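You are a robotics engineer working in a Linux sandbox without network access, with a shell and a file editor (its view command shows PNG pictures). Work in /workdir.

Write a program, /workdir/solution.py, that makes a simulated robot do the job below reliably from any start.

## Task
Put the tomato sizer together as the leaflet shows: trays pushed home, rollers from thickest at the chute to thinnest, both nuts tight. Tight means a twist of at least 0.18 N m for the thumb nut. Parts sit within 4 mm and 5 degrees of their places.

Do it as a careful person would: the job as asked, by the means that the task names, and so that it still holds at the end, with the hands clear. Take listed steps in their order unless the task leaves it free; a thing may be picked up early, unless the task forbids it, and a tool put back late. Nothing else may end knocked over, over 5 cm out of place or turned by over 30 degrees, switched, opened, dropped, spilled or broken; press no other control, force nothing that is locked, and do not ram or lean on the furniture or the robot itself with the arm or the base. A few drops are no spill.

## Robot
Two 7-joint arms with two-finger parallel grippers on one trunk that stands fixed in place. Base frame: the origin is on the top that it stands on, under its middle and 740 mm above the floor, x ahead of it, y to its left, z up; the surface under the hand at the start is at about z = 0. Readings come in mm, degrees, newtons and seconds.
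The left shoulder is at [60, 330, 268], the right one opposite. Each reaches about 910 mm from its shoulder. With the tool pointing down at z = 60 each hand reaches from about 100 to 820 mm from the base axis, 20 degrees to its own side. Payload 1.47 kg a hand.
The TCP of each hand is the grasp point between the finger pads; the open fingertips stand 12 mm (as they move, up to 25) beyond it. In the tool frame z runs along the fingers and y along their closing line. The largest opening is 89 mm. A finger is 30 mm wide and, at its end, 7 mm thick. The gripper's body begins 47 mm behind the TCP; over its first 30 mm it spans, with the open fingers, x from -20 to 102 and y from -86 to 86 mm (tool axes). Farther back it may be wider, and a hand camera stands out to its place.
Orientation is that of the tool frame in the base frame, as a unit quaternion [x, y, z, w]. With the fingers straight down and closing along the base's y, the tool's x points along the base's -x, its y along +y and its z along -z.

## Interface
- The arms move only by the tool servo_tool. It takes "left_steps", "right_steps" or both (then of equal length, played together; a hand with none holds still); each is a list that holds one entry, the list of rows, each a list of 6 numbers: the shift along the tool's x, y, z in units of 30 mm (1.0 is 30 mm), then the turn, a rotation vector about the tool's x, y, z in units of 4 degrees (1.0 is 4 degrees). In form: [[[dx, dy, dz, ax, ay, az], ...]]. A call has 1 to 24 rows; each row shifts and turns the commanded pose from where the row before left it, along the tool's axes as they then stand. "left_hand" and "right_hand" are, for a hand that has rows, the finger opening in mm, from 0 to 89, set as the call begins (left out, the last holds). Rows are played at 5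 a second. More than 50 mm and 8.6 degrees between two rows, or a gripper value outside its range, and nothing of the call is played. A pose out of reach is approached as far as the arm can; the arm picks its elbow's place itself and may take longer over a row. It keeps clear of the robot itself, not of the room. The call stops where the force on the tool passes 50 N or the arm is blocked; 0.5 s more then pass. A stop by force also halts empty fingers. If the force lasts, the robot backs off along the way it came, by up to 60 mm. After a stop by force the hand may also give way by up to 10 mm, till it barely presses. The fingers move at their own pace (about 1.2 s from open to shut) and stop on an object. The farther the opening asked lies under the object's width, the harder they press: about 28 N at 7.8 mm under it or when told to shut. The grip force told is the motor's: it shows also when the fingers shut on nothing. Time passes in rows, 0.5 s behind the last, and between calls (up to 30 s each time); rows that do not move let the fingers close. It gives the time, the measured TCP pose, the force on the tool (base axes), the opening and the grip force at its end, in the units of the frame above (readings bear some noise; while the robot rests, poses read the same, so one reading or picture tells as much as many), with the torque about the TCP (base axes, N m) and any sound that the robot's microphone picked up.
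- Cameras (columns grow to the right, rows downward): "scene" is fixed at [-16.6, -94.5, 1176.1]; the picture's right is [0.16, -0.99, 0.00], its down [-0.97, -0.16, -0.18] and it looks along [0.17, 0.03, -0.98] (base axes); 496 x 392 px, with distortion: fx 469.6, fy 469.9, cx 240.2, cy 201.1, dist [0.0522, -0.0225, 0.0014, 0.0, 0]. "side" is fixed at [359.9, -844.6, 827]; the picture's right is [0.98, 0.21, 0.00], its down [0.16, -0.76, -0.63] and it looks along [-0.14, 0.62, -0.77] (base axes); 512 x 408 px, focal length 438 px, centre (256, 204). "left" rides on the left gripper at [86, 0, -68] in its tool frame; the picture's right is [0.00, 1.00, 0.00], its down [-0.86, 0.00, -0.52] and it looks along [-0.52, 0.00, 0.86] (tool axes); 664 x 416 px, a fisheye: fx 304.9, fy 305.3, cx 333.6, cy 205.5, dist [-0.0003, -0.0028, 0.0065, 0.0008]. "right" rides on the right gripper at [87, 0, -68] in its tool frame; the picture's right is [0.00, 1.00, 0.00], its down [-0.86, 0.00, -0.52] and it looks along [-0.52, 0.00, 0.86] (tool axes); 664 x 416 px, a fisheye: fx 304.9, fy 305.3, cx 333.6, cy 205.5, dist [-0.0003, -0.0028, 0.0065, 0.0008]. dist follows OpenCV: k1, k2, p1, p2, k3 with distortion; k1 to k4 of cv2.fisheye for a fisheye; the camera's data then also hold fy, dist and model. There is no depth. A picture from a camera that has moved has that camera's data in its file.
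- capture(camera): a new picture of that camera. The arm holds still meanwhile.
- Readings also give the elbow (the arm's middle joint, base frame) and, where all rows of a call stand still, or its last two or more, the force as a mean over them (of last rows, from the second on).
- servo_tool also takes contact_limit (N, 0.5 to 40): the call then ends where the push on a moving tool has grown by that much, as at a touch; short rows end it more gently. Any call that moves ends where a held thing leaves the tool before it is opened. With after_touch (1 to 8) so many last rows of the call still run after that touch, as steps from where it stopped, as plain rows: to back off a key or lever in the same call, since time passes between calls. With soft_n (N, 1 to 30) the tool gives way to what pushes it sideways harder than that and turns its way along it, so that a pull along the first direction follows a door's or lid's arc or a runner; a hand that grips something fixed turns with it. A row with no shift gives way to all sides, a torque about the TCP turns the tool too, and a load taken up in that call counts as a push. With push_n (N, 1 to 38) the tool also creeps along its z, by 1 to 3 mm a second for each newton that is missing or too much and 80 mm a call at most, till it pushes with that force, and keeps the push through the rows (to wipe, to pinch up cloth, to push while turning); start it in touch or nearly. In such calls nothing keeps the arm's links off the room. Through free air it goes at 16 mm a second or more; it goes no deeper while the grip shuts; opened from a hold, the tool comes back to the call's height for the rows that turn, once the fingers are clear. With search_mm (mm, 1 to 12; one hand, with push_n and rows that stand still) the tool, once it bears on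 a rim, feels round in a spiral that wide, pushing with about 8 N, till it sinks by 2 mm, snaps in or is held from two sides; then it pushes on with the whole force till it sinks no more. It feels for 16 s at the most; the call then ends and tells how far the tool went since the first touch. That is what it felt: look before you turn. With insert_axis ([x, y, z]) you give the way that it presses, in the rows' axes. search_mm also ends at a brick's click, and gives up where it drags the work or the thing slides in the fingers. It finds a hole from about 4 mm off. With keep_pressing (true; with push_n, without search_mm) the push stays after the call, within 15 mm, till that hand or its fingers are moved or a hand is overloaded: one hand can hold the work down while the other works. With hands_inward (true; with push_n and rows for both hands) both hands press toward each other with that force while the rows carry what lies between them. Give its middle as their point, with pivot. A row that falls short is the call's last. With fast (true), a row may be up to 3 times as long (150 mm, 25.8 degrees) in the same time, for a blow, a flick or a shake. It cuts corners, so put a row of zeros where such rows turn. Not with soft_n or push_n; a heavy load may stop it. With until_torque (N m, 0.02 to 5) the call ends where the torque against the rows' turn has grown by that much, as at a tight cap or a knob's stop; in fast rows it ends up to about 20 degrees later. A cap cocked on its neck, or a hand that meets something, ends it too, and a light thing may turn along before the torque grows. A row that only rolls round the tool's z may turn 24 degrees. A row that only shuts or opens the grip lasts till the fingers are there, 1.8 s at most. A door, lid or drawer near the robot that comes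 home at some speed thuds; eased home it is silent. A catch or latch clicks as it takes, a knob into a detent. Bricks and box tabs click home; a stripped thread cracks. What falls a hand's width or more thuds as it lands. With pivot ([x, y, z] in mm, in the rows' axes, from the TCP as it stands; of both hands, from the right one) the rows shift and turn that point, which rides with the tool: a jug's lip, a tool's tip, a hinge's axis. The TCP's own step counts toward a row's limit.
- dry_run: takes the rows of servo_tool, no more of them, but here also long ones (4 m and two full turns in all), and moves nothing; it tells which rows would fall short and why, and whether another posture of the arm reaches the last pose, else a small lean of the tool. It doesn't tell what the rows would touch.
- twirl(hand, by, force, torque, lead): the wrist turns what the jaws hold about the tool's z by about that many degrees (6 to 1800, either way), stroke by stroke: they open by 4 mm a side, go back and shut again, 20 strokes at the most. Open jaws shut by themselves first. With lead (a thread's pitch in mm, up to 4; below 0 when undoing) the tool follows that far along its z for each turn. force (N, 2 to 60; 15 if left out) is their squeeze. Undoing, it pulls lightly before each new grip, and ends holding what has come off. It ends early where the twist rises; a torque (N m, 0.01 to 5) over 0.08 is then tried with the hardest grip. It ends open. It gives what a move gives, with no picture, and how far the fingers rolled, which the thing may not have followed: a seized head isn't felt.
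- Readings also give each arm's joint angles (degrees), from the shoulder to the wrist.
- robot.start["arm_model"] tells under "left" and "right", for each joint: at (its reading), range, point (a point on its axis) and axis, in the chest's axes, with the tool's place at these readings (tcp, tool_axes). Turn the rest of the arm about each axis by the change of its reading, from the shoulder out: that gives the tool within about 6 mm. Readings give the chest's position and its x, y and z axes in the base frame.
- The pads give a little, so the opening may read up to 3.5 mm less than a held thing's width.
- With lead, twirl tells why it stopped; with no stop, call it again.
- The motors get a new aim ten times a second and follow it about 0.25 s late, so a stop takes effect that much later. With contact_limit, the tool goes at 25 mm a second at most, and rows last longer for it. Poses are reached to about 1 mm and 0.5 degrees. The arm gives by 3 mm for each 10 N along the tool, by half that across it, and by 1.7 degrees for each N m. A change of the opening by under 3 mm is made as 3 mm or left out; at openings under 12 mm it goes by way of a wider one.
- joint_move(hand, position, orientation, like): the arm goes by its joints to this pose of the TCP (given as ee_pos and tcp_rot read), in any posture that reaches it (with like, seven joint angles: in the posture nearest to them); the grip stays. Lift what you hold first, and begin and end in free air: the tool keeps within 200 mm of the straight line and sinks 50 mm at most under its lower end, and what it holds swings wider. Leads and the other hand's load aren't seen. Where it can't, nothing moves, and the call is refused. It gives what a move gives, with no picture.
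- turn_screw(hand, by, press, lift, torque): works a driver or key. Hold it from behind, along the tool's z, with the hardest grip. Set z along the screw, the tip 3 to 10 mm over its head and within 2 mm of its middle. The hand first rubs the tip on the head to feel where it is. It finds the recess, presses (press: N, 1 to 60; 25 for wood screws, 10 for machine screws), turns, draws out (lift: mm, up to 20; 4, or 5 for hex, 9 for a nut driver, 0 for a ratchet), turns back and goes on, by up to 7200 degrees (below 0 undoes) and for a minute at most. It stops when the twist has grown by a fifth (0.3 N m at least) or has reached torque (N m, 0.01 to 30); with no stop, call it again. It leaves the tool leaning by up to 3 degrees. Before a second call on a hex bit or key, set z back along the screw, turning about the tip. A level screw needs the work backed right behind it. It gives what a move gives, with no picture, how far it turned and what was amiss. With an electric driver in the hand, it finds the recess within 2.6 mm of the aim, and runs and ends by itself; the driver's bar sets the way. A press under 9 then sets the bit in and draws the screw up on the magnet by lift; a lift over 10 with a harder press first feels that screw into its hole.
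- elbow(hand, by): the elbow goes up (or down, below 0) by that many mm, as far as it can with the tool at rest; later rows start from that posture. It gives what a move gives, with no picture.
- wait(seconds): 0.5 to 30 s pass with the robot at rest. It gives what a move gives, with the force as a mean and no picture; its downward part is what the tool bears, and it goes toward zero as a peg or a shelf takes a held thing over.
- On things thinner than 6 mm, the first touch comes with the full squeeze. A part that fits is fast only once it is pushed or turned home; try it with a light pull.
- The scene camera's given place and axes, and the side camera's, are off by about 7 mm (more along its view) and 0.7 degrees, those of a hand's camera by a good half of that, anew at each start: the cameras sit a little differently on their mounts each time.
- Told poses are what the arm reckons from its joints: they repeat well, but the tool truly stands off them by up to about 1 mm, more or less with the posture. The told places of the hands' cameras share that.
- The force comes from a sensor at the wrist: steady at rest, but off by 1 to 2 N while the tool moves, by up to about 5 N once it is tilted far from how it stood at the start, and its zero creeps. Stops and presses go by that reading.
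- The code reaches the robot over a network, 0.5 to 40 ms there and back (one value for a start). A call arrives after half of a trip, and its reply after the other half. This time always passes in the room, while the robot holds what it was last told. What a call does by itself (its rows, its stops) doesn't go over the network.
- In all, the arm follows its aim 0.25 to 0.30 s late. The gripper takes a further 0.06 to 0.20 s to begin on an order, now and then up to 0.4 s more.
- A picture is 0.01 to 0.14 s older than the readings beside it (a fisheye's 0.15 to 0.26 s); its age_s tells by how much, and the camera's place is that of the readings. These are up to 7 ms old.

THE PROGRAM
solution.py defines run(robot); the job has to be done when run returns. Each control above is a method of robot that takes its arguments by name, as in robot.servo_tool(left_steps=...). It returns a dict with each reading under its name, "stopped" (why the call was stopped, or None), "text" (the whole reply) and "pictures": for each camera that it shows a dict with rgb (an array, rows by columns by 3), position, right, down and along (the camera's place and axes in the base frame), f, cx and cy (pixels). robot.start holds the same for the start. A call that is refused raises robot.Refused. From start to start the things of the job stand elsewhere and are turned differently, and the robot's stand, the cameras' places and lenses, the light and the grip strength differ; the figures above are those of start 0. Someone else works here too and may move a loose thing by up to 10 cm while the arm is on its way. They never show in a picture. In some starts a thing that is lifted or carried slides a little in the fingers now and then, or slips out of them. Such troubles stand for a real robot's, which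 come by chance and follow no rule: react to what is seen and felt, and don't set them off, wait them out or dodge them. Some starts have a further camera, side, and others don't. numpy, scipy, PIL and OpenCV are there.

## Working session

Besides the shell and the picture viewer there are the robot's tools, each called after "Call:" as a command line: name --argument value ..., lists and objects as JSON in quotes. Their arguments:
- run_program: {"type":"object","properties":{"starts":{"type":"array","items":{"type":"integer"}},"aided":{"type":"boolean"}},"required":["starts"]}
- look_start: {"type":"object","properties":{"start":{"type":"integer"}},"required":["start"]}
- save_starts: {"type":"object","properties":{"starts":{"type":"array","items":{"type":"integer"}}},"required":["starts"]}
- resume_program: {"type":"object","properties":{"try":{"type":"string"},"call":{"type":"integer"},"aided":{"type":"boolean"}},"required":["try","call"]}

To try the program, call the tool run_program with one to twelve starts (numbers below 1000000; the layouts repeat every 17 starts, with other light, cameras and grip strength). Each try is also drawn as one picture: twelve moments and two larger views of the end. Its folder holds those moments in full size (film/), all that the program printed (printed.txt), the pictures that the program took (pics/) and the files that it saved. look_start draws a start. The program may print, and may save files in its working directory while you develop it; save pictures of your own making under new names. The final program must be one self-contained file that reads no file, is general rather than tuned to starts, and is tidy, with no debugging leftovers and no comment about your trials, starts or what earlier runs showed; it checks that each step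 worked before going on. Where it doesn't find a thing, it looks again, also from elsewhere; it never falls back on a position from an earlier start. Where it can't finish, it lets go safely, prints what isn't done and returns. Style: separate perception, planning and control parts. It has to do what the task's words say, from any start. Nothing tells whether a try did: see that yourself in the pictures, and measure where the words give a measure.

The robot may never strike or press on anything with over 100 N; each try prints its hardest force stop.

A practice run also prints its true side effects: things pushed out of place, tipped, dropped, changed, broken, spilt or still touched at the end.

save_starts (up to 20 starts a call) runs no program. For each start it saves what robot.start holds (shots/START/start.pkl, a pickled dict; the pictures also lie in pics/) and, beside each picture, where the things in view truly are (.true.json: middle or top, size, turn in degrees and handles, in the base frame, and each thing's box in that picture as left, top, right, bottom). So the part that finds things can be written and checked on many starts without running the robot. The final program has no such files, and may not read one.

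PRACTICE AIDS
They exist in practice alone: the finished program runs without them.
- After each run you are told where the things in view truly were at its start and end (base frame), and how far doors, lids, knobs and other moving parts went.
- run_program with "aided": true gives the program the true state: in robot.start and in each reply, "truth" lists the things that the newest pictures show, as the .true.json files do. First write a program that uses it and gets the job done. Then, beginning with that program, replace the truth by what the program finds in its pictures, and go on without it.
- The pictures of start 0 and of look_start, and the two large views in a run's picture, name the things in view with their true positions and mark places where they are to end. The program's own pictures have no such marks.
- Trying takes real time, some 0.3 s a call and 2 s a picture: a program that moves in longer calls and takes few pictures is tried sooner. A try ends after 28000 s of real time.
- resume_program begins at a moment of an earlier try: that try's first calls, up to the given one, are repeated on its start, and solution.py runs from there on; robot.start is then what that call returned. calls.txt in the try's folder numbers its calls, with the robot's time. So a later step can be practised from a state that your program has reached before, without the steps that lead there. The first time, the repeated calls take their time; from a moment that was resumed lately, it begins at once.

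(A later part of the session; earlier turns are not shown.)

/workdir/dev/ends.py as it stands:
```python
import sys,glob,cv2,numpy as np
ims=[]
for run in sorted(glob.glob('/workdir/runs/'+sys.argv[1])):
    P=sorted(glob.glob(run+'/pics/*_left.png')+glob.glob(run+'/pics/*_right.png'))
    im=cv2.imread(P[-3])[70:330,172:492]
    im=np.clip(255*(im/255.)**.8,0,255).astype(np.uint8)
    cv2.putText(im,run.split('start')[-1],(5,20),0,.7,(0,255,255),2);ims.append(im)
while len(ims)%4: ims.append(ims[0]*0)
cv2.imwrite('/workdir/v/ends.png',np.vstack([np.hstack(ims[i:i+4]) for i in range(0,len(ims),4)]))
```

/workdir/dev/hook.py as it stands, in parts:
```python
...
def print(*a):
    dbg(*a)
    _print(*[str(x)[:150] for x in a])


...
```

Call:
resume_program --try "038_start86" --call 94

```text
start 86: the program ran to its end; ended at 193 s after 4 calls; force stops 0; side effects: sizer green is still touched; picture: runs/039_start86/film.png
truly, at the start (base frame, mm): catch tray middle [296.0, -610.0, 17.0], turned -89.0 degrees; catch tray middle [238.0, -776.0, 17.0], turned 154.0 degrees; catch tray middle [203.0, -415.0, 17.0], turned 134.0 degrees; thickest roller middle [229.0, -52.0, 30.0], turned -50.0 degrees; thick roller middle [155.0, 38.0, 30.0], turned -50.0 degrees; thin roller middle [266.0, -96.0, 30.0], turned -50.0 degrees; thinnest roller middle [192.0, -7.0, 30.0], turned -50.0 degrees; keeper bar middle [416.0, -622.0, 6.0], turned -98.0 degrees; keeper bar middle [480.0, -620.0, 6.0], turned 93.0 degrees; thumb nut middle [439.0, -84.0, 9.0], turned -82.0 degrees; thumb nut middle [643.0, -35.0, 9.0], turned 125.0 degrees; roller rack middle [211.0, -30.0, 17.0], turned -50.0 degrees
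truly, at the end (base frame, mm): catch tray middle [267.0, -297.0, 20.0], turned -90.0 degrees; catch tray middle [238.0, -776.0, 17.0], turned 154.0 degrees; catch tray middle [203.0, -415.0, 17.0], turned 134.0 degrees; thickest roller middle [229.0, -52.0, 30.0], turned -50.0 degrees; thick roller middle [155.0, 38.0, 30.0], turned -50.0 degrees; thin roller middle [266.0, -96.0, 30.0], turned -50.0 degrees; thinnest roller middle [192.0, -7.0, 30.0], turned -50.0 degrees; keeper bar middle [416.0, -622.0, 6.0], turned -98.0 degrees; keeper bar middle [480.0, -620.0, 6.0], turned 93.0 degrees; thumb nut middle [439.0, -84.0, 9.0], turned -82.0 degrees; thumb nut middle [643.0, -35.0, 9.0], turned 125.0 degrees; roller rack middle [211.0, -30.0, 17.0], turned -50.0 degrees; hub flange middle [280.0, 675.0, 25.0], turned -90.0 degrees; basil label roll middle [275.0, 790.0, 23.0], turned -90.0 degrees; leaflet middle [616.0, -382.0, 133.0], turned -90.0 degrees; cover flange middle [420.0, 675.0, 9.0], turned -90.0 degrees
time: 187.6
left_ee_pos: [145.3, 648.5, 319.8]
left_tcp_rot: [0.793, 0.61, 0.0, -0.001]
left_contact_force: [0.3, 0.0, 0.2]
left_ft_torque: [0.0, 0.04, -0.02]
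left_finger_gap: 88.8
left_grasp_force: 0.0
left_joint angles: [-30.1, -36.6, -32.8, 128.4, -19.1, 84.0, 19.7]
left_elbow: [-75.0, 285.0, 528.9]
right_ee_pos: [263.7, -297.5, 41.0]
right_tcp_rot: [0.996, 0.0, -0.085, 0.0]
right_contact_force: [0.0, 0.4, 0.7]
right_ft_torque: [-0.05, -0.02, 0.02]
right_finger_gap: 49.9
right_grasp_force: 27.2
right_joint angles: [-10.1, -23.1, 22.5, 172.6, 16.3, 39.9, -3.5]
right_elbow: [-6.0, -298.0, 557.1]
right joints allow a turn about the tool's z of: [140.0, -230.0]
chest position: [0.0, 0.1, 268.0]
chest axes: [[1.0, 0.0, 0.0], [0.0, 1.0, 0.0], [0.0, 0.0, 1.0]]
stopped in row 8 (right hand): the force on the tool changed by as much as was asked; the commanded pose now lies on the row's line, 
[262.4, -297.6, 41.0] [0.3, 0.2, -0.3] [-0.04, 0.02, 0.02]
[261.9, -297.6, 40.8] [0.8, 0.1, 1.9] [0.0, -0.13, -0.01]
[262.7, -297.5, 40.5] [-0.6, 1.0, 5.8] [0.08, -0.28, 0.08]
[263.0, -297.4, 39.4] [1.0, -0.7, 4.6] [0.04, -0.28, -0.06]
```

```bash
cd /workdir && sed -n 44,76p runs/038_start86/calls.txt | awk '{printf "%s:%s:%s ", $1,$2,substr($4,1,3)}'; echo; cat runs/038_start86/pics/082_right.json | head -c 600
```

```text
44:96.9:ser 45:97.9:wai 46:97.9:cap 47:98.3:dry 48:100.2:ser 49:101.3:wai 50:101.3:cap 51:105.0:dry 52:110.4:ser 53:111.2:ser 54:112.2:wai 55:112.2:cap 56:114.1:ser 57:118.1:ser 58:120.0:ser 59:121.0:wai 60:121.0:cap 61:122.8:ser 62:124.1:ser 63:130.3:ser 64:131.3:wai 65:131.3:cap 66:132.3:ser 67:134.6:ser 68:137.2:ser 69:138.6:ser 70:139.1:dry 71:143.3:ser 72:148.7:ser 73:153.9:ser 74:155.1:ser 75:156.7:ser 76:157.7:ser 
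{"position": [347.0, -297.3, 122.9], "right": [0.0022, -1.0, 0.0045], "down": [-0.8559, 0.0005, 0.5172], "along": [-0.5172, -0.0049, -0.8559], "f": 304.9, "cx": 333.6, "cy": 205.5, "fy": 305.3, "dist": [-0.0003, -0.0028, 0.0065, 0.0008], "model": "fisheye", "age_s": 0.232}
```

Call:
resume_program --try "038_start86" --call 67

```text
start 86: the program ran to its end; ended at 139 s after 4 calls; force stops 0; side effects: sizer green is still touched; picture: runs/040_start86/film.png
truly, at the start (base frame, mm): catch tray middle [296.0, -610.0, 17.0], turned -89.0 degrees; catch tray middle [238.0, -776.0, 17.0], turned 154.0 degrees; catch tray middle [203.0, -415.0, 17.0], turned 134.0 degrees; thickest roller middle [229.0, -52.0, 30.0], turned -50.0 degrees; thick roller middle [155.0, 38.0, 30.0], turned -50.0 degrees; thin roller middle [266.0, -96.0, 30.0], turned -50.0 degrees; thinnest roller middle [192.0, -7.0, 30.0], turned -50.0 degrees; keeper bar middle [416.0, -622.0, 6.0], turned -98.0 degrees; keeper bar middle [480.0, -620.0, 6.0], turned 93.0 degrees; thumb nut middle [439.0, -84.0, 9.0], turned -82.0 degrees; thumb nut middle [643.0, -35.0, 9.0], turned 125.0 degrees; roller rack middle [211.0, -30.0, 17.0], turned -50.0 degrees
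truly, at the end (base frame, mm): catch tray middle [268.0, -297.0, 33.0], turned -90.0 degrees; catch tray middle [238.0, -776.0, 17.0], turned 154.0 degrees; catch tray middle [203.0, -415.0, 17.0], turned 134.0 degrees; thickest roller middle [229.0, -52.0, 30.0], turned -50.0 degrees; thick roller middle [155.0, 38.0, 30.0], turned -50.0 degrees; thin roller middle [266.0, -96.0, 30.0], turned -50.0 degrees; thinnest roller middle [192.0, -7.0, 30.0], turned -50.0 degrees; keeper bar middle [416.0, -622.0, 6.0], turned -98.0 degrees; keeper bar middle [480.0, -620.0, 6.0], turned 93.0 degrees; thumb nut middle [439.0, -84.0, 9.0], turned -82.0 degrees; thumb nut middle [643.0, -35.0, 9.0], turned 125.0 degrees; roller rack middle [211.0, -30.0, 17.0], turned -50.0 degrees; hub flange middle [280.0, 675.0, 25.0], turned -90.0 degrees; basil label roll middle [275.0, 790.0, 23.0], turned -90.0 degrees; leaflet middle [616.0, -382.0, 133.0], turned -90.0 degrees; cover flange middle [420.0, 675.0, 9.0], turned -90.0 degrees
time: 134.6
left_ee_pos: [145.3, 648.5, 319.8]
left_tcp_rot: [0.793, 0.61, 0.0, -0.001]
left_contact_force: [0.4, 0.0, 0.0]
left_ft_torque: [0.0, 0.05, 0.0]
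left_finger_gap: 88.8
left_grasp_force: 0.0
left_joint angles: [-30.1, -36.6, -32.8, 128.4, -19.1, 84.0, 19.7]
left_elbow: [-75.0, 285.0, 528.9]
right_ee_pos: [260.0, -297.5, 54.7]
right_tcp_rot: [1.0, 0.001, 0.0, 0.002]
right_contact_force: [-0.1, -0.1, -0.8]
right_ft_torque: [0.01, -0.02, 0.0]
right_finger_gap: 49.9
right_grasp_force: 26.8
right_joint angles: [-5.1, -39.5, 24.3, 180.8, 24.4, 38.8, -5.5]
right_elbow: [-87.0, -295.0, 525.1]
right joints allow a turn about the tool's z of: [0.0, -170.0]
chest position: [0.0, 0.1, 268.0]
chest axes: [[1.0, 0.0, 0.0], [0.0, 1.0, 0.0], [0.0, 0.0, 1.0]]
[260.0, -297.5, 54.7] [-0.1, -0.1, -0.9] [0.02, -0.01, 0.01]
[260.0, -297.5, 54.7] [0.0, -0.1, -0.8] [0.01, 0.0, 0.01]
[260.0, -297.5, 54.7] [-0.1, -0.1, -0.8] [0.01, -0.01, 0.01]
[260.0, -297.5, 54.7] [-0.1, -0.2, -0.9] [0.02, -0.01, 0.01]
```

```bash
cd /workdir && cp dev/final_v7.py solution.py && md5sum solution.py && sed -n 1,108p src/e_arm.py && grep -n "def strain" -B2 -A32 src/d_plan.py
```

```text
b0192956488e39298bb96935ca2c13a9  solution.py


# =============================================================================
# Control
# =============================================================================

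ROW_UNITS = np.array([30.0, 30.0, 30.0, 4.0, 4.0, 4.0])
MOST_ROWS = 24


class Setback(Exception):
    """A step didn't go as planned; the job goes on from what is then seen."""


class Stuck(Exception):
    """The job can't be finished."""


class Arm:
    """One arm with its readings, its commanded pose, its camera and its own fix on the sizer."""

    def __init__(self, robot, side):
        self.robot, self.side = robot, side
        self.sign = 1 if side == "right" else -1
        self.shoulder = np.array(robot.start["arm_model"][side]["point"][0][:2])
        self.mount, self.sizer, self.parked, self.rolled = None, None, False, 0.0
        self.missed, self.doubted, self.failed, self.dropped, self.bumps = [], [], [], False, 0
        self.read(robot.start)
        self.aim = self.pose

    def read(self, reply):
        self.reply = reply
        self.pose = shift(*reply[f"{self.side}_ee_pos"])
        self.pose[:3, :3] = Rotation.from_quat(reply[f"{self.side}_tcp_rot"]).as_matrix()
        self.force = np.array(reply[f"{self.side}_contact_force"])
        self.gap = reply[f"{self.side}_finger_gap"]
        self.joints = np.array(reply[f"{self.side}_joint angles"])
        self.roll = -180 - self.joints[6]

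    @property
    def twisted(self):
        """Whether the wrist has flipped over or the shoulder has wound itself up to a stop."""
        return self.joints[5] < 0 or (np.abs(self.joints[[0, 2, 4]]) > [172, 172, 110]).any()

    def steps(self, poses):
        rows = [(six_of(inverse(a) @ b) / ROW_UNITS).tolist() for a, b in zip([self.aim] + poses, poses)]
        return {f"{self.side}_steps": [rows]}

    def reaches(self, *legs):
        """Whether the arm can follow these lists of poses, one after the other."""
        share = (MOST_ROWS - sum(min(len(leg), 4) for leg in legs)) // max(1, sum(len(leg) > 4 for leg in legs)) + 4
        poses = [leg[k] for leg in legs
                 for k in np.unique(np.linspace(len(leg) - 1, 0, share, endpoint=False).round().astype(int)
                                    if len(leg) > share else np.arange(len(leg)))]
        if any(self.shuns(leg[-1]) for leg in legs):
            return False
        try:
            short = re.search(r"fall short: row (\d+)", self.robot.dry_run(**self.steps(poses))["text"])
        except self.robot.Refused:
            return False
        if short:
            self.doubted.append(poses[int(short[1]) - 1])
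        return not short

    def shuns(self, pose):
        """Whether a pose is close to one that the arm didn't reach, or that a dry run put in doubt."""
        return alike(pose, self.missed, 30) + alike(pose, self.doubted, 6) > 0

    def play(self, poses, grip=None, **options):
        """Moves through the poses. Returns why the move was stopped, or None; a lost part is a setback."""
        self.parked, self.doubted = False, []
        if grip is not None:
            options[f"{self.side}_hand"] = float(grip)
        for first in range(0, len(poses), MOST_ROWS):
            part = poses[first:first + MOST_ROWS]
            self.read(self.robot.servo_tool(**self.steps(part), **options))
            lag = six_of(inverse(self.pose) @ part[-1])
            slack = np.array([0.6, 0.6, 0.6, 0.33, 0.33, 0.33])
            self.aim = self.pose @ step(np.clip(lag, -slack, slack))
            if self.reply["stopped"] or "push_n" in options:
                self.aim = self.pose
                if "left the tool" in (self.reply["stopped"] or ""):
                    self.dropped = True
                    raise Setback(f"the part slipped out of the {self.side} hand")
                return self.reply["stopped"]
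            if np.abs(lag).max() > 8:
                self.missed.append(poses[-1])
                return "it fell short"
        return None

    def follow(self, poses, grip=None):
        """Moves through free air. Where that fails, the arm keeps away from the goal in future."""
        stopped = self.play(poses, grip)
        if stopped:
            if "short" not in stopped:
                self.missed.append(poses[-1])
                self.bumps += 1
            raise (Stuck if self.bumps > 2 else Setback)(f"the {self.side} arm didn't get through: {stopped}")

    def move(self, target, length=40.0, **options):
        return self.play(line(self.aim, target, length), **options)

    def rise(self, height, **options):
        return self.move(shift(z=height) @ self.aim, 20, **options)

    def grip(self, opening):
        self.play([self.aim], opening)

57-
58-
59:def strain(arm, tool):
60-    """How awkward a tool pose is for an arm; infinite where it is plainly out of reach or would flip the wrist."""
61-    _, azimuth, _, wrist, *_ = polar(arm, tool)
62-    stretch, bend = stretch_and_bend(arm, tool)
63-    if (not 70 < stretch < 640 or bend < -15 or abs(wrist + 180) > 170 or abs(azimuth) > 150
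64-            or slant(tool @ DOWN) > STEEPEST):
65-        return np.inf
66-    from_other_shoulder = np.linalg.norm(apply(tool, [0, 0, -WRIST])[:2] - arm.shoulder * [1, -1])
67-    excess = np.array([(185 - stretch) / 40, (stretch - 500) / 70, (12 - bend) / 10, (abs(wrist + 180) - 100) / 40,
68-                       (arm.sign * azimuth - 45) / 25, (330 - from_other_shoulder) / 60])
69-    return float((excess.clip(0) ** 2).sum())
70-
71-
72-def in_order(candidates, *further_costs):
73-    """Candidates (cost, item) from the cheapest on. The further costs are worked out only when needed."""
74-    heap = [(cost, k, 0, item) for k, (cost, item) in enumerate(candidates) if np.isfinite(cost)]
75-    heapq.heapify(heap)
76-    while heap:
77-        cost, k, done, item = heapq.heappop(heap)
78-        if done == len(further_costs):
79-            yield item
80-        elif np.isfinite(cost := cost + further_costs[done](item)):
81-            heapq.heappush(heap, (cost, k, done + 1, item))
82-
83-
84-@dataclass(eq=False)
85-class Grasp:
86-    """A way to take a thing: the tool's pose in the thing's axes, the width held and the opening before.
87-
88-    The hand comes from straight above, or (lengthwise) along its fingers.
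89-    """
90-    thing: Thing
91-    hand: np.ndarray
```

Call:
run_program --starts '[93,94,95,96,97,98,99,100,101,102,103,104]'

```text
start 93: the program ran to its end; ended at 1040 s after 393 calls; force stops 0; side effects: none; picture: runs/041_start93/film.png
truly, at the start (base frame, mm): catch tray middle [251.0, -298.0, 17.0], turned 91.0 degrees; catch tray middle [303.0, -431.0, 17.0], turned 81.0 degrees; catch tray middle [134.0, -47.0, 17.0], turned -144.0 degrees; thickest roller middle [336.0, 296.0, 30.0], turned -85.0 degrees; thick roller middle [326.0, 411.0, 30.0], turned -85.0 degrees; thin roller middle [341.0, 238.0, 30.0], turned -85.0 degrees; thinnest roller middle [331.0, 353.0, 30.0], turned -85.0 degrees; keeper bar middle [403.0, -318.0, 6.0], turned -92.0 degrees; keeper bar middle [547.0, -344.0, 6.0], turned 147.0 degrees; thumb nut middle [457.0, 203.0, 9.0], turned 172.0 degrees; thumb nut middle [455.0, 437.0, 9.0], turned 145.0 degrees; roller rack middle [334.0, 324.0, 17.0], turned -85.0 degrees; leaflet middle [624.0, -2.0, 133.0], turned -92.0 degrees; retaining cap middle [345.0, 540.0, 8.0], turned -90.0 degrees; peel plate middle [425.0, 575.0, 36.0], turned -90.0 degrees; guide roller middle [265.0, 540.0, 25.0], turned -90.0 degrees
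truly, at the end (base frame, mm): catch tray middle [377.0, 52.0, 21.0], turned -90.0 degrees; catch tray middle [377.0, -5.0, 21.0], turned -90.0 degrees; catch tray middle [377.0, -63.0, 21.0], turned -90.0 degrees; thickest roller middle [400.0, 79.0, 70.0], turned -90.0 degrees; thick roller middle [399.0, 23.0, 70.0], turned -90.0 degrees; thin roller middle [399.0, -33.0, 70.0], turned -90.0 degrees; thinnest roller middle [401.0, -89.0, 70.0], turned -90.0 degrees; keeper bar middle [452.0, -5.0, 84.0], turned -90.0 degrees; keeper bar middle [348.0, -5.0, 84.0], turned -90.0 degrees; thumb nut middle [348.0, -5.0, 99.0], turned 64.0 degrees; thumb nut middle [452.0, -5.0, 99.0], turned 104.0 degrees; guide roller middle [265.0, 610.0, 25.0], turned -90.0 degrees; guide roller middle [265.0, 540.0, 25.0], turned -90.0 degrees; retaining cap middle [345.0, 610.0, 8.0], turned -90.0 degrees; retaining cap middle [345.0, 540.0, 8.0], turned -90.0 degrees; peel plate middle [425.0, 575.0, 36.0], turned -90.0 degrees
Trying again: the fingers don't get down to the yellow tray.
The sizer is put together.

start 94: the program ran to its end; ended at 1281 s after 518 calls; force stops 0; side effects: none; picture: runs/041_start94/film.png
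truly, at the start (base frame, mm): catch tray middle [312.0, -436.0, 17.0], turned -118.0 degrees; catch tray middle [310.0, -572.0, 17.0], turned -103.0 degrees; catch tray middle [238.0, -189.0, 17.0], turned 29.0 degrees; thickest roller middle [206.0, 121.0, 30.0], turned -94.0 degrees; thick roller middle [213.0, 237.0, 30.0], turned -94.0 degrees; thin roller middle [203.0, 63.0, 30.0], turned -94.0 degrees; thinnest roller middle [210.0, 179.0, 30.0], turned -94.0 degrees; keeper bar middle [424.0, -502.0, 6.0], turned -92.0 degrees; keeper bar middle [567.0, -514.0, 6.0], turned -137.0 degrees; thumb nut middle [390.0, 139.0, 9.0], turned -124.0 degrees; thumb nut middle [439.0, 211.0, 9.0], turned 127.0 degrees; leaflet middle [629.0, -155.0, 133.0], turned -90.0 degrees
truly, at the end (base frame, mm): catch tray middle [377.0, -97.0, 21.0], turned -90.0 degrees; catch tray middle [377.0, -155.0, 21.0], turned -90.0 degrees; catch tray middle [377.0, -212.0, 21.0], turned -90.0 degrees; thickest roller middle [400.0, -72.0, 70.0], turned -90.0 degrees; thick roller middle [400.0, -128.0, 70.0], turned -90.0 degrees; thin roller middle [399.0, -183.0, 70.0], turned -90.0 degrees; thinnest roller middle [400.0, -240.0, 70.0], turned 90.0 degrees; keeper bar middle [348.0, -154.0, 84.0], turned 90.0 degrees; keeper bar middle [452.0, -155.0, 84.0], turned -90.0 degrees; thumb nut middle [452.0, -155.0, 99.0], turned 170.0 degrees; thumb nut middle [348.0, -155.0, 99.0], turned -123.0 degrees; guide roller middle [265.0, 460.0, 25.0], turned -90.0 degrees; hub flange middle [280.0, 875.0, 25.0], turned -90.0 degrees; guide roller middle [265.0, 390.0, 25.0], turned -90.0 degrees; retaining cap middle [345.0, 460.0, 8.0], turned -90.0 degrees
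Trying again: the part slipped out of the right hand.
Trying again: the fingers didn't close on the thumb nut.
Trying again: the fingers didn't close on the thumb nut.
Trying again: the part slipped out of the left hand.
The sizer is put together.

start 95: the program ran to its end; ended at 898 s after 348 calls; force stops 0; side effects: none; picture: runs/041_start95/film.png
truly, at the start (base frame, mm): catch tray middle [354.0, -751.0, 17.0], turned 93.0 degrees; catch tray middle [192.0, -828.0, 17.0], turned -62.0 degrees; catch tray middle [192.0, -560.0, 17.0], turned -73.0 degrees; thickest roller middle [210.0, -159.0, 30.0], turned -77.0 degrees; thick roller middle [185.0, -46.0, 30.0], turned -77.0 degrees; thin roller middle [223.0, -216.0, 30.0], turned -77.0 degrees; thinnest roller middle [198.0, -103.0, 30.0], turned -77.0 degrees; keeper bar middle [501.0, -768.0, 6.0], turned -89.0 degrees; keeper bar middle [460.0, -761.0, 6.0], turned -88.0 degrees; thumb nut middle [467.0, -205.0, 9.0], turned -90.0 degrees; thumb nut middle [511.0, -132.0, 9.0], turned -165.0 degrees; guide roller middle [265.0, 90.0, 25.0], turned -90.0 degrees; retaining cap middle [345.0, 90.0, 8.0], turned -90.0 degrees; roller rack middle [204.0, -132.0, 17.0], turned -77.0 degrees; peel plate middle [425.0, 125.0, 36.0], turned -90.0 degrees; guide roller middle [265.0, 160.0, 25.0], turned -90.0 degrees
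truly, at the end (base frame, mm): catch tray middle [377.0, -397.0, 21.0], turned -90.0 degrees; catch tray middle [377.0, -455.0, 21.0], turned -90.0 degrees; catch tray middle [377.0, -513.0, 21.0], turned -90.0 degrees; thickest roller middle [401.0, -370.0, 70.0], turned -90.0 degrees; thick roller middle [400.0, -426.0, 70.0], turned -90.0 degrees; thin roller middle [399.0, -483.0, 70.0], turned -90.0 degrees; thinnest roller middle [400.0, -539.0, 70.0], turned -90.0 degrees; keeper bar middle [348.0, -455.0, 84.0], turned -90.0 degrees; keeper bar middle [452.0, -456.0, 84.0], turned -90.0 degrees; thumb nut middle [348.0, -455.0, 99.0], turned 171.0 degrees; thumb nut middle [452.0, -455.0, 99.0], turned 91.0 degrees; basil label roll middle [275.0, 690.0, 23.0], turned -90.0 degrees; hub flange middle [280.0, 575.0, 25.0], turned -90.0 degrees; cover flange middle [420.0, 575.0, 9.0], turned -90.0 degrees
Trying again: the part slipped out of the right hand.
The sizer is put together.

start 96: the program ran to its end; ended at 945 s after 352 calls; force stops 0; side effects: none; picture: runs/041_start96/film.png
truly, at the start (base frame, mm): catch tray middle [219.0, -307.0, 17.0], turned 46.0 degrees; catch tray middle [211.0, -471.0, 17.0], turned 62.0 degrees; catch tray middle [85.0, -104.0, 17.0], turned -103.0 degrees; thickest roller middle [176.0, 121.0, 30.0], turned -109.0 degrees; thick roller middle [215.0, 231.0, 30.0], turned -109.0 degrees; thin roller middle [157.0, 66.0, 30.0], turned -109.0 degrees; thinnest roller middle [195.0, 176.0, 30.0], turned -109.0 degrees; keeper bar middle [382.0, -380.0, 6.0], turned -104.0 degrees; keeper bar middle [471.0, -368.0, 6.0], turned 86.0 degrees; thumb nut middle [368.0, 318.0, 9.0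], turned 98.0 degrees; thumb nut middle [406.0, 226.0, 9.0], turned -90.0 degrees; leaflet middle [546.0, 11.0, 133.0], turned -92.0 degrees; roller rack middle [186.0, 148.0, 17.0], turned -109.0 degrees
truly, at the end (base frame, mm): catch tray middle [327.0, 3.0, 21.0], turned -89.0 degrees; catch tray middle [327.0, -56.0, 21.0], turned -90.0 degrees; catch tray middle [327.0, -113.0, 21.0], turned -90.0 degrees; thickest roller middle [350.0, 28.0, 70.0], turned -90.0 degrees; thick roller middle [351.0, -27.0, 70.0], turned -90.0 degrees; thin roller middle [350.0, -83.0, 70.0], turned -90.0 degrees; thinnest roller middle [350.0, -139.0, 70.0], turned -90.0 degrees; keeper bar middle [402.0, -55.0, 84.0], turned -90.0 degrees; keeper bar middle [297.0, -55.0, 84.0], turned 90.0 degrees; thumb nut middle [402.0, -55.0, 99.0], turned -5.0 degrees; thumb nut middle [298.0, -55.0, 99.0], turned 169.0 degrees; guide roller middle [215.0, 560.0, 25.0], turned -90.0 degrees; guide roller middle [215.0, 490.0, 25.0], turned -90.0 degrees; retaining cap middle [295.0, 560.0, 8.0], turned -90.0 degrees; retaining cap middle [295.0, 490.0, 8.0], turned -90.0 degrees; peel plate middle [375.0, 525.0, 36.0], turned -90.0 degrees
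The sizer is put together.

start 97: the program ran to its end; ended at 954 s after 380 calls; force stops 0; side effects: none; picture: runs/041_start97/film.png
truly, at the start (base frame, mm): catch tray middle [116.0, -714.0, 17.0], turned -162.0 degrees; catch tray middle [342.0, -869.0, 17.0], turned -139.0 degrees; catch tray middle [252.0, -640.0, 17.0], turned 91.0 degrees; thickest roller middle [259.0, -147.0, 30.0], turned -55.0 degrees; thick roller middle [193.0, -52.0, 30.0], turned -55.0 degrees; thin roller middle [292.0, -194.0, 30.0], turned -55.0 degrees; thinnest roller middle [226.0, -99.0, 30.0], turned -55.0 degrees; keeper bar middle [569.0, -777.0, 6.0], turned 111.0 degrees; keeper bar middle [463.0, -767.0, 6.0], turned -76.0 degrees; thumb nut middle [412.0, -209.0, 9.0], turned -140.0 degrees; thumb nut middle [568.0, -112.0, 9.0], turned 41.0 degrees; guide roller middle [265.0, 90.0, 25.0], turned -90.0 degrees; roller rack middle [243.0, -123.0, 17.0], turned -55.0 degrees; retaining cap middle [345.0, 90.0, 8.0], turned -90.0 degrees; peel plate middle [425.0, 125.0, 36.0], turned -90.0 degrees; guide roller middle [265.0, 160.0, 25.0], turned -90.0 degrees
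truly, at the end (base frame, mm): catch tray middle [377.0, -397.0, 21.0], turned -90.0 degrees; catch tray middle [377.0, -456.0, 21.0], turned -90.0 degrees; catch tray middle [377.0, -513.0, 21.0], turned -90.0 degrees; thickest roller middle [400.0, -371.0, 70.0], turned -90.0 degrees; thick roller middle [399.0, -427.0, 70.0], turned -90.0 degrees; thin roller middle [399.0, -483.0, 70.0], turned -90.0 degrees; thinnest roller middle [400.0, -538.0, 70.0], turned -90.0 degrees; keeper bar middle [348.0, -454.0, 84.0], turned 90.0 degrees; keeper bar middle [452.0, -456.0, 84.0], turned -90.0 degrees; thumb nut middle [452.0, -455.0, 99.0], turned 174.0 degrees; thumb nut middle [348.0, -455.0, 99.0], turned -178.0 degrees; basil label roll middle [275.0, 690.0, 23.0], turned -90.0 degrees; hub flange middle [280.0, 575.0, 25.0], turned -90.0 degrees; cover flange middle [420.0, 575.0, 9.0], turned -90.0 degrees
Trying again: the fingers didn't close on the thumb nut.
The sizer is put together.

start 98: the program ran to its end; ended at 917 s after 350 calls; force stops 0; side effects: none; picture: runs/041_start98/film.png
truly, at the start (base frame, mm): catch tray middle [232.0, -315.0, 17.0], turned 86.0 degrees; catch tray middle [282.0, -450.0, 17.0], turned 77.0 degrees; catch tray middle [206.0, -208.0, 17.0], turned 111.0 degrees; thickest roller middle [383.0, 280.0, 30.0], turned -77.0 degrees; thick roller middle [355.0, 393.0, 30.0], turned -77.0 degrees; thin roller middle [396.0, 224.0, 30.0], turned -77.0 degrees; thinnest roller middle [369.0, 337.0, 30.0], turned -77.0 degrees; keeper bar middle [410.0, -360.0, 6.0], turned -90.0 degrees; keeper bar middle [576.0, -394.0, 6.0], turned -134.0 degrees; thumb nut middle [547.0, 206.0, 9.0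], turned -57.0 degrees; thumb nut middle [609.0, 234.0, 9.0], turned -99.0 degrees; leaflet middle [598.0, -59.0, 133.0], turned -99.0 degrees; roller rack middle [376.0, 308.0, 17.0], turned -77.0 degrees
truly, at the end (base frame, mm): catch tray middle [377.0, 2.0, 21.0], turned -90.0 degrees; catch tray middle [377.0, -56.0, 21.0], turned -90.0 degrees; catch tray middle [377.0, -113.0, 21.0], turned -90.0 degrees; thickest roller middle [401.0, 29.0, 70.0], turned -90.0 degrees; thick roller middle [400.0, -28.0, 70.0], turned -90.0 degrees; thin roller middle [399.0, -83.0, 70.0], turned -90.0 degrees; thinnest roller middle [400.0, -139.0, 70.0], turned -90.0 degrees; keeper bar middle [453.0, -55.0, 84.0], turned -90.0 degrees; keeper bar middle [348.0, -55.0, 84.0], turned -90.0 degrees; thumb nut middle [348.0, -55.0, 99.0], turned -112.0 degrees; thumb nut middle [452.0, -55.0, 99.0], turned -170.0 degrees; guide roller middle [265.0, 560.0, 25.0], turned -90.0 degrees; guide roller middle [265.0, 490.0, 25.0], turned -90.0 degrees; retaining cap middle [345.0, 560.0, 8.0], turned -90.0 degrees; retaining cap middle [345.0, 490.0, 8.0], turned -90.0 degrees; peel plate middle [425.0, 525.0, 36.0], turned -90.0 degrees
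The sizer is put together.

start 99: the program ran to its end; ended at 1205 s after 508 calls; force stops 0; side effects: none; picture: runs/041_start99/film.png
truly, at the start (base frame, mm): catch tray middle [187.0, -518.0, 17.0], turned -95.0 degrees; catch tray middle [237.0, -699.0, 17.0], turned 57.0 degrees; catch tray middle [219.0, -309.0, 17.0], turned -164.0 degrees; thickest roller middle [182.0, -89.0, 30.0], turned -97.0 degrees; thick roller middle [197.0, 26.0, 30.0], turned -97.0 degrees; thin roller middle [175.0, -146.0, 30.0], turned -97.0 degrees; thinnest roller middle [189.0, -31.0, 30.0], turned -97.0 degrees; keeper bar middle [400.0, -572.0, 6.0], turned -90.0 degrees; keeper bar middle [588.0, -604.0, 6.0], turned -145.0 degrees; thumb nut middle [481.0, 55.0, 9.0], turned 147.0 degrees; thumb nut middle [350.0, 91.0, 9.0], turned 14.0 degrees; leaflet middle [621.0, -260.0, 133.0], turned -89.0 degrees; roller rack middle [186.0, -61.0, 17.0], turned -97.0 degrees; peel plate middle [425.0, 325.0, 36.0], turned -90.0 degrees; retaining cap middle [345.0, 290.0, 8.0], turned -90.0 degrees; plate stand middle [425.0, 325.0, 8.0], turned -90.0 degrees
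truly, at the end (base frame, mm): catch tray middle [377.0, -197.0, 21.0], turned -90.0 degrees; catch tray middle [376.0, -255.0, 21.0], turned -90.0 degrees; catch tray middle [377.0, -314.0, 21.0], turned -90.0 degrees; thickest roller middle [400.0, -171.0, 70.0], turned -90.0 degrees; thick roller middle [400.0, -227.0, 70.0], turned -90.0 degrees; thin roller middle [401.0, -283.0, 70.0], turned -90.0 degrees; thinnest roller middle [400.0, -339.0, 70.0], turned -90.0 degrees; keeper bar middle [453.0, -255.0, 84.0], turned 90.0 degrees; keeper bar middle [349.0, -255.0, 84.0], turned -90.0 degrees; thumb nut middle [452.0, -255.0, 99.0], turned 74.0 degrees; thumb nut middle [348.0, -255.0, 99.0], turned -60.0 degrees
Trying again: the fingers don't get down to the red tray.
Trying again: the part slipped out of the right hand.
Trying again: the right arm didn't get through: it fell short.
Trying again: the part slipped out of the right hand.
The sizer is put together.

start 100: the program ran to its end; ended at 1020 s after 394 calls; force stops 0; side effects: none; picture: runs/041_start100/film.png
truly, at the start (base frame, mm): catch tray middle [247.0, -462.0, 17.0], turned -99.0 degrees; catch tray middle [281.0, -569.0, 17.0], turned -95.0 degrees; catch tray middle [218.0, -332.0, 17.0], turned -117.0 degrees; thickest roller middle [254.0, 141.0, 30.0], turned -60.0 degrees; thick roller middle [196.0, 242.0, 30.0], turned -60.0 degrees; thin roller middle [283.0, 91.0, 30.0], turned -60.0 degrees; thinnest roller middle [225.0, 192.0, 30.0], turned -60.0 degrees; keeper bar middle [444.0, -505.0, 6.0], turned -88.0 degrees; keeper bar middle [486.0, -289.0, 6.0], turned -90.0 degrees; thumb nut middle [448.0, 130.0, 9.0], turned 54.0 degrees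; thumb nut middle [540.0, 132.0, 9.0], turned 142.0 degrees; leaflet middle [621.0, -172.0, 133.0], turned -92.0 degrees; roller rack middle [240.0, 166.0, 17.0], turned -60.0 degrees
truly, at the end (base frame, mm): catch tray middle [377.0, -97.0, 21.0], turned -90.0 degrees; catch tray middle [377.0, -156.0, 21.0], turned -90.0 degrees; catch tray middle [377.0, -214.0, 21.0], turned -90.0 degrees; thickest roller middle [400.0, -71.0, 70.0], turned -90.0 degrees; thick roller middle [399.0, -126.0, 70.0], turned 90.0 degrees; thin roller middle [399.0, -182.0, 70.0], turned -90.0 degrees; thinnest roller middle [400.0, -238.0, 70.0], turned 90.0 degrees; keeper bar middle [452.0, -156.0, 84.0], turned 90.0 degrees; keeper bar middle [348.0, -155.0, 84.0], turned 90.0 degrees; thumb nut middle [452.0, -155.0, 99.0], turned -18.0 degrees; thumb nut middle [348.0, -155.0, 99.0], turned 130.0 degrees; guide roller middle [265.0, 460.0, 25.0], turned -90.0 degrees; hub flange middle [280.0, 875.0, 25.0], turned -90.0 degrees; guide roller middle [265.0, 390.0, 25.0], turned -90.0 degrees; retaining cap middle [345.0, 460.0, 8.0], turned -90.0 degrees
Trying again: the part slipped out of the right hand.
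The sizer is put together.

start 101: the program ran to its end; ended at 1126 s after 446 calls; force stops 0; side effects: none; picture: runs/041_start101/film.png
truly, at the start (base frame, mm): catch tray middle [207.0, -370.0, 17.0], turned -71.0 degrees; catch tray middle [104.0, -479.0, 17.0], turned -103.0 degrees; catch tray middle [130.0, -179.0, 17.0], turned -152.0 degrees; thickest roller middle [232.0, 206.0, 30.0], turned -120.0 degrees; thick roller middle [291.0, 306.0, 30.0], turned -120.0 degrees; thin roller middle [203.0, 156.0, 30.0], turned -120.0 degrees; thinnest roller middle [262.0, 256.0, 30.0], turned -120.0 degrees; keeper bar middle [337.0, -446.0, 6.0], turned -90.0 degrees; keeper bar middle [466.0, -488.0, 6.0], turned 36.0 degrees; thumb nut middle [387.0, 122.0, 9.0], turned 12.0 degrees; thumb nut middle [558.0, 195.0, 9.0], turned -98.0 degrees; leaflet middle [567.0, -126.0, 133.0], turned -89.0 degrees; roller rack middle [247.0, 231.0, 17.0], turned -120.0 degrees
truly, at the end (base frame, mm): catch tray middle [327.0, -47.0, 21.0], turned -90.0 degrees; catch tray middle [327.0, -106.0, 21.0], turned -90.0 degrees; catch tray middle [327.0, -162.0, 21.0], turned -90.0 degrees; thickest roller middle [351.0, -21.0, 70.0], turned -90.0 degrees; thick roller middle [350.0, -77.0, 70.0], turned -90.0 degrees; thin roller middle [350.0, -133.0, 70.0], turned -90.0 degrees; thinnest roller middle [351.0, -189.0, 70.0], turned -90.0 degrees; keeper bar middle [298.0, -105.0, 84.0], turned 90.0 degrees; keeper bar middle [402.0, -105.0, 84.0], turned 90.0 degrees; thumb nut middle [298.0, -105.0, 99.0], turned -101.0 degrees; thumb nut middle [402.0, -105.0, 99.0], turned -139.0 degrees; guide roller middle [215.0, 510.0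, 25.0], turned -90.0 degrees; guide roller middle [215.0, 440.0, 25.0], turned -90.0 degrees; retaining cap middle [295.0, 510.0, 8.0], turned -90.0 degrees; retaining cap middle [295.0, 440.0, 8.0], turned -90.0 degrees; peel plate middle [375.0, 475.0, 36.0], turned -90.0 degrees
Trying again: the part slipped out of the right hand.
Trying again: the fingers didn't close on the thumb nut.
The sizer is put together.

start 102: the program ran to its end; ended at 1184 s after 465 calls; force stops 0; side effects: none; picture: runs/041_start102/film.png
truly, at the start (base frame, mm): catch tray middle [262.0, -387.0, 17.0], turned -93.0 degrees; catch tray middle [179.0, -525.0, 17.0], turned -21.0 degrees; catch tray middle [118.0, -190.0, 17.0], turned 42.0 degrees; thickest roller middle [286.0, 252.0, 30.0], turned -117.0 degrees; thick roller middle [338.0, 355.0, 30.0], turned -117.0 degrees; thin roller middle [259.0, 200.0, 30.0], turned -117.0 degrees; thinnest roller middle [312.0, 304.0, 30.0], turned -117.0 degrees; keeper bar middle [366.0, -418.0, 6.0], turned -92.0 degrees; keeper bar middle [420.0, -410.0, 6.0], turned -89.0 degrees; thumb nut middle [395.0, 95.0, 9.0], turned 100.0 degrees; thumb nut middle [475.0, 181.0, 9.0], turned 122.0 degrees; leaflet middle [579.0, -105.0, 133.0], turned -90.0 degrees; roller rack middle [299.0, 277.0, 17.0], turned -117.0 degrees; peel plate middle [375.0, 475.0, 36.0], turned -90.0 degrees; retaining cap middle [295.0, 440.0, 8.0], turned -90.0 degrees; plate stand middle [375.0, 475.0, 8.0], turned -90.0 degrees
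truly, at the end (base frame, mm): catch tray middle [327.0, -46.0, 21.0], turned -90.0 degrees; catch tray middle [327.0, -105.0, 21.0], turned -90.0 degrees; catch tray middle [327.0, -163.0, 21.0], turned -90.0 degrees; thickest roller middle [350.0, -22.0, 70.0], turned -90.0 degrees; thick roller middle [350.0, -77.0, 70.0], turned -90.0 degrees; thin roller middle [350.0, -133.0, 70.0], turned -90.0 degrees; thinnest roller middle [350.0, -189.0, 70.0], turned -90.0 degrees; keeper bar middle [298.0, -104.0, 84.0], turned 90.0 degrees; keeper bar middle [403.0, -104.0, 84.0], turned 90.0 degrees; thumb nut middle [298.0, -105.0, 99.0], turned -3.0 degrees; thumb nut middle [402.0, -105.0, 99.0], turned 50.0 degrees; guide roller middle [215.0, 510.0, 25.0], turned -90.0 degrees; guide roller middle [215.0, 440.0, 25.0], turned -90.0 degrees; retaining cap middle [295.0, 510.0, 8.0], turned -90.0 degrees; retaining cap middle [295.0, 440.0, 8.0], turned -90.0 degrees; peel plate middle [375.0, 475.0, 36.0], turned -90.0 degrees
Trying again: the fingers didn't close on the green tray.
Trying again: the part slipped out of the left hand.
Trying again: the part slipped out of the left hand.
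The sizer is put together.

start 103: the program ran to its end; ended at 898 s after 328 calls; force stops 0; side effects: none; picture: runs/041_start103/film.png
truly, at the start (base frame, mm): catch tray middle [297.0, -609.0, 17.0], turned -89.0 degrees; catch tray middle [238.0, -776.0, 17.0], turned 154.0 degrees; catch tray middle [203.0, -415.0, 17.0], turned 134.0 degrees; thickest roller middle [229.0, -51.0, 30.0], turned -50.0 degrees; thick roller middle [155.0, 38.0, 30.0], turned -50.0 degrees; thin roller middle [266.0, -96.0, 30.0], turned -50.0 degrees; thinnest roller middle [192.0, -7.0, 30.0], turned -50.0 degrees; keeper bar middle [417.0, -622.0, 6.0], turned -98.0 degrees; keeper bar middle [480.0, -620.0, 6.0], turned 94.0 degrees; thumb nut middle [439.0, -84.0, 9.0], turned -82.0 degrees; thumb nut middle [643.0, -34.0, 9.0], turned 125.0 degrees; peel plate middle [425.0, 225.0, 36.0], turned -90.0 degrees; roller rack middle [211.0, -30.0, 17.0], turned -50.0 degrees; retaining cap middle [345.0, 190.0, 8.0], turned -90.0 degrees; plate stand middle [425.0, 225.0, 8.0], turned -90.0 degrees; guide roller middle [265.0, 190.0, 25.0], turned -90.0 degrees
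truly, at the end (base frame, mm): catch tray middle [377.0, -297.0, 21.0], turned -90.0 degrees; catch tray middle [377.0, -355.0, 21.0], turned -90.0 degrees; catch tray middle [377.0, -413.0, 21.0], turned -90.0 degrees; thickest roller middle [400.0, -271.0, 70.0], turned -90.0 degrees; thick roller middle [400.0, -326.0, 70.0], turned -90.0 degrees; thin roller middle [400.0, -382.0, 70.0], turned -90.0 degrees; thinnest roller middle [400.0, -439.0, 70.0], turned -90.0 degrees; keeper bar middle [452.0, -355.0, 84.0], turned -90.0 degrees; keeper bar middle [349.0, -355.0, 84.0], turned 90.0 degrees; thumb nut middle [452.0, -355.0, 99.0], turned -124.0 degrees; thumb nut middle [348.0, -355.0, 99.0], turned 61.0 degrees; hub flange middle [280.0, 675.0, 25.0], turned -90.0 degrees; basil label roll middle [275.0, 790.0, 23.0], turned -90.0 degrees; cover flange middle [420.0, 675.0, 9.0], turned -90.0 degrees
The sizer is put together.

start 104: the program ran to its end; ended at 939 s after 353 calls; force stops 0; side effects: none; picture: runs/041_start104/film.png
truly, at the start (base frame, mm): catch tray middle [201.0, -246.0, 17.0], turned -101.0 degrees; catch tray middle [264.0, -367.0, 17.0], turned -132.0 degrees; catch tray middle [227.0, -96.0, 17.0], turned -99.0 degrees; thickest roller middle [216.0, 242.0, 30.0], turned -105.0 degrees; thick roller middle [245.0, 354.0, 30.0], turned -105.0 degrees; thin roller middle [201.0, 186.0, 30.0], turned -105.0 degrees; thinnest roller middle [230.0, 298.0, 30.0], turned -105.0 degrees; keeper bar middle [405.0, -337.0, 6.0], turned -93.0 degrees; keeper bar middle [446.0, -304.0, 6.0], turned -91.0 degrees; thumb nut middle [587.0, 341.0, 9.0], turned 25.0 degrees; thumb nut middle [557.0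, 415.0, 9.0], turned -143.0 degrees; leaflet middle [591.0, 58.0, 133.0], turned -87.0 degrees; roller rack middle [223.0, 270.0, 17.0], turned -105.0 degrees
truly, at the end (base frame, mm): catch tray middle [377.0, 103.0, 21.0], turned -90.0 degrees; catch tray middle [377.0, 45.0, 21.0], turned -90.0 degrees; catch tray middle [377.0, -14.0, 21.0], turned -90.0 degrees; thickest roller middle [401.0, 129.0, 70.0], turned -90.0 degrees; thick roller middle [401.0, 73.0, 70.0], turned -90.0 degrees; thin roller middle [399.0, 17.0, 70.0], turned -90.0 degrees; thinnest roller middle [400.0, -39.0, 70.0], turned -90.0 degrees; keeper bar middle [452.0, 45.0, 84.0], turned -90.0 degrees; keeper bar middle [348.0, 44.0, 84.0], turned -90.0 degrees; thumb nut middle [348.0, 45.0, 99.0], turned -81.0 degrees; thumb nut middle [452.0, 45.0, 99.0], turned 114.0 degrees; guide roller middle [265.0, 660.0, 25.0], turned -90.0 degrees; guide roller middle [265.0, 590.0, 25.0], turned -90.0 degrees; retaining cap middle [345.0, 660.0, 8.0], turned -90.0 degrees; retaining cap middle [345.0, 590.0, 8.0], turned -90.0 degrees; peel plate middle [425.0, 625.0, 36.0], turned -90.0 degrees
The sizer is put together.
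```

```bash
cd /workdir && python dev/ends.py '041*' && python - <<'E'
import glob,cv2,numpy as np,json
P=sorted(glob.glob('/workdir/runs/041_start94/pics/*_left.png')+glob.glob('/workdir/runs/041_start94/pics/*_right.png'))
print(len(P))
ims=[]
for p in P[-42:-6]:
    im=cv2.resize(cv2.imread(p)[:,84:580],(220,184),interpolation=cv2.INTER_AREA);im=np.clip(255*(im/255.)**.8,0,255).astype(np.uint8)
    cv2.putText(im,p.split('/')[-1][:5],(3,14),0,.5,(0,255,255),1);ims.append(im)
cv2.imwrite('/workdir/v/m1.png',np.vstack([np.hstack(ims[i:i+6]) for i in range(0,36,6)]))
E
```

```text
81
```

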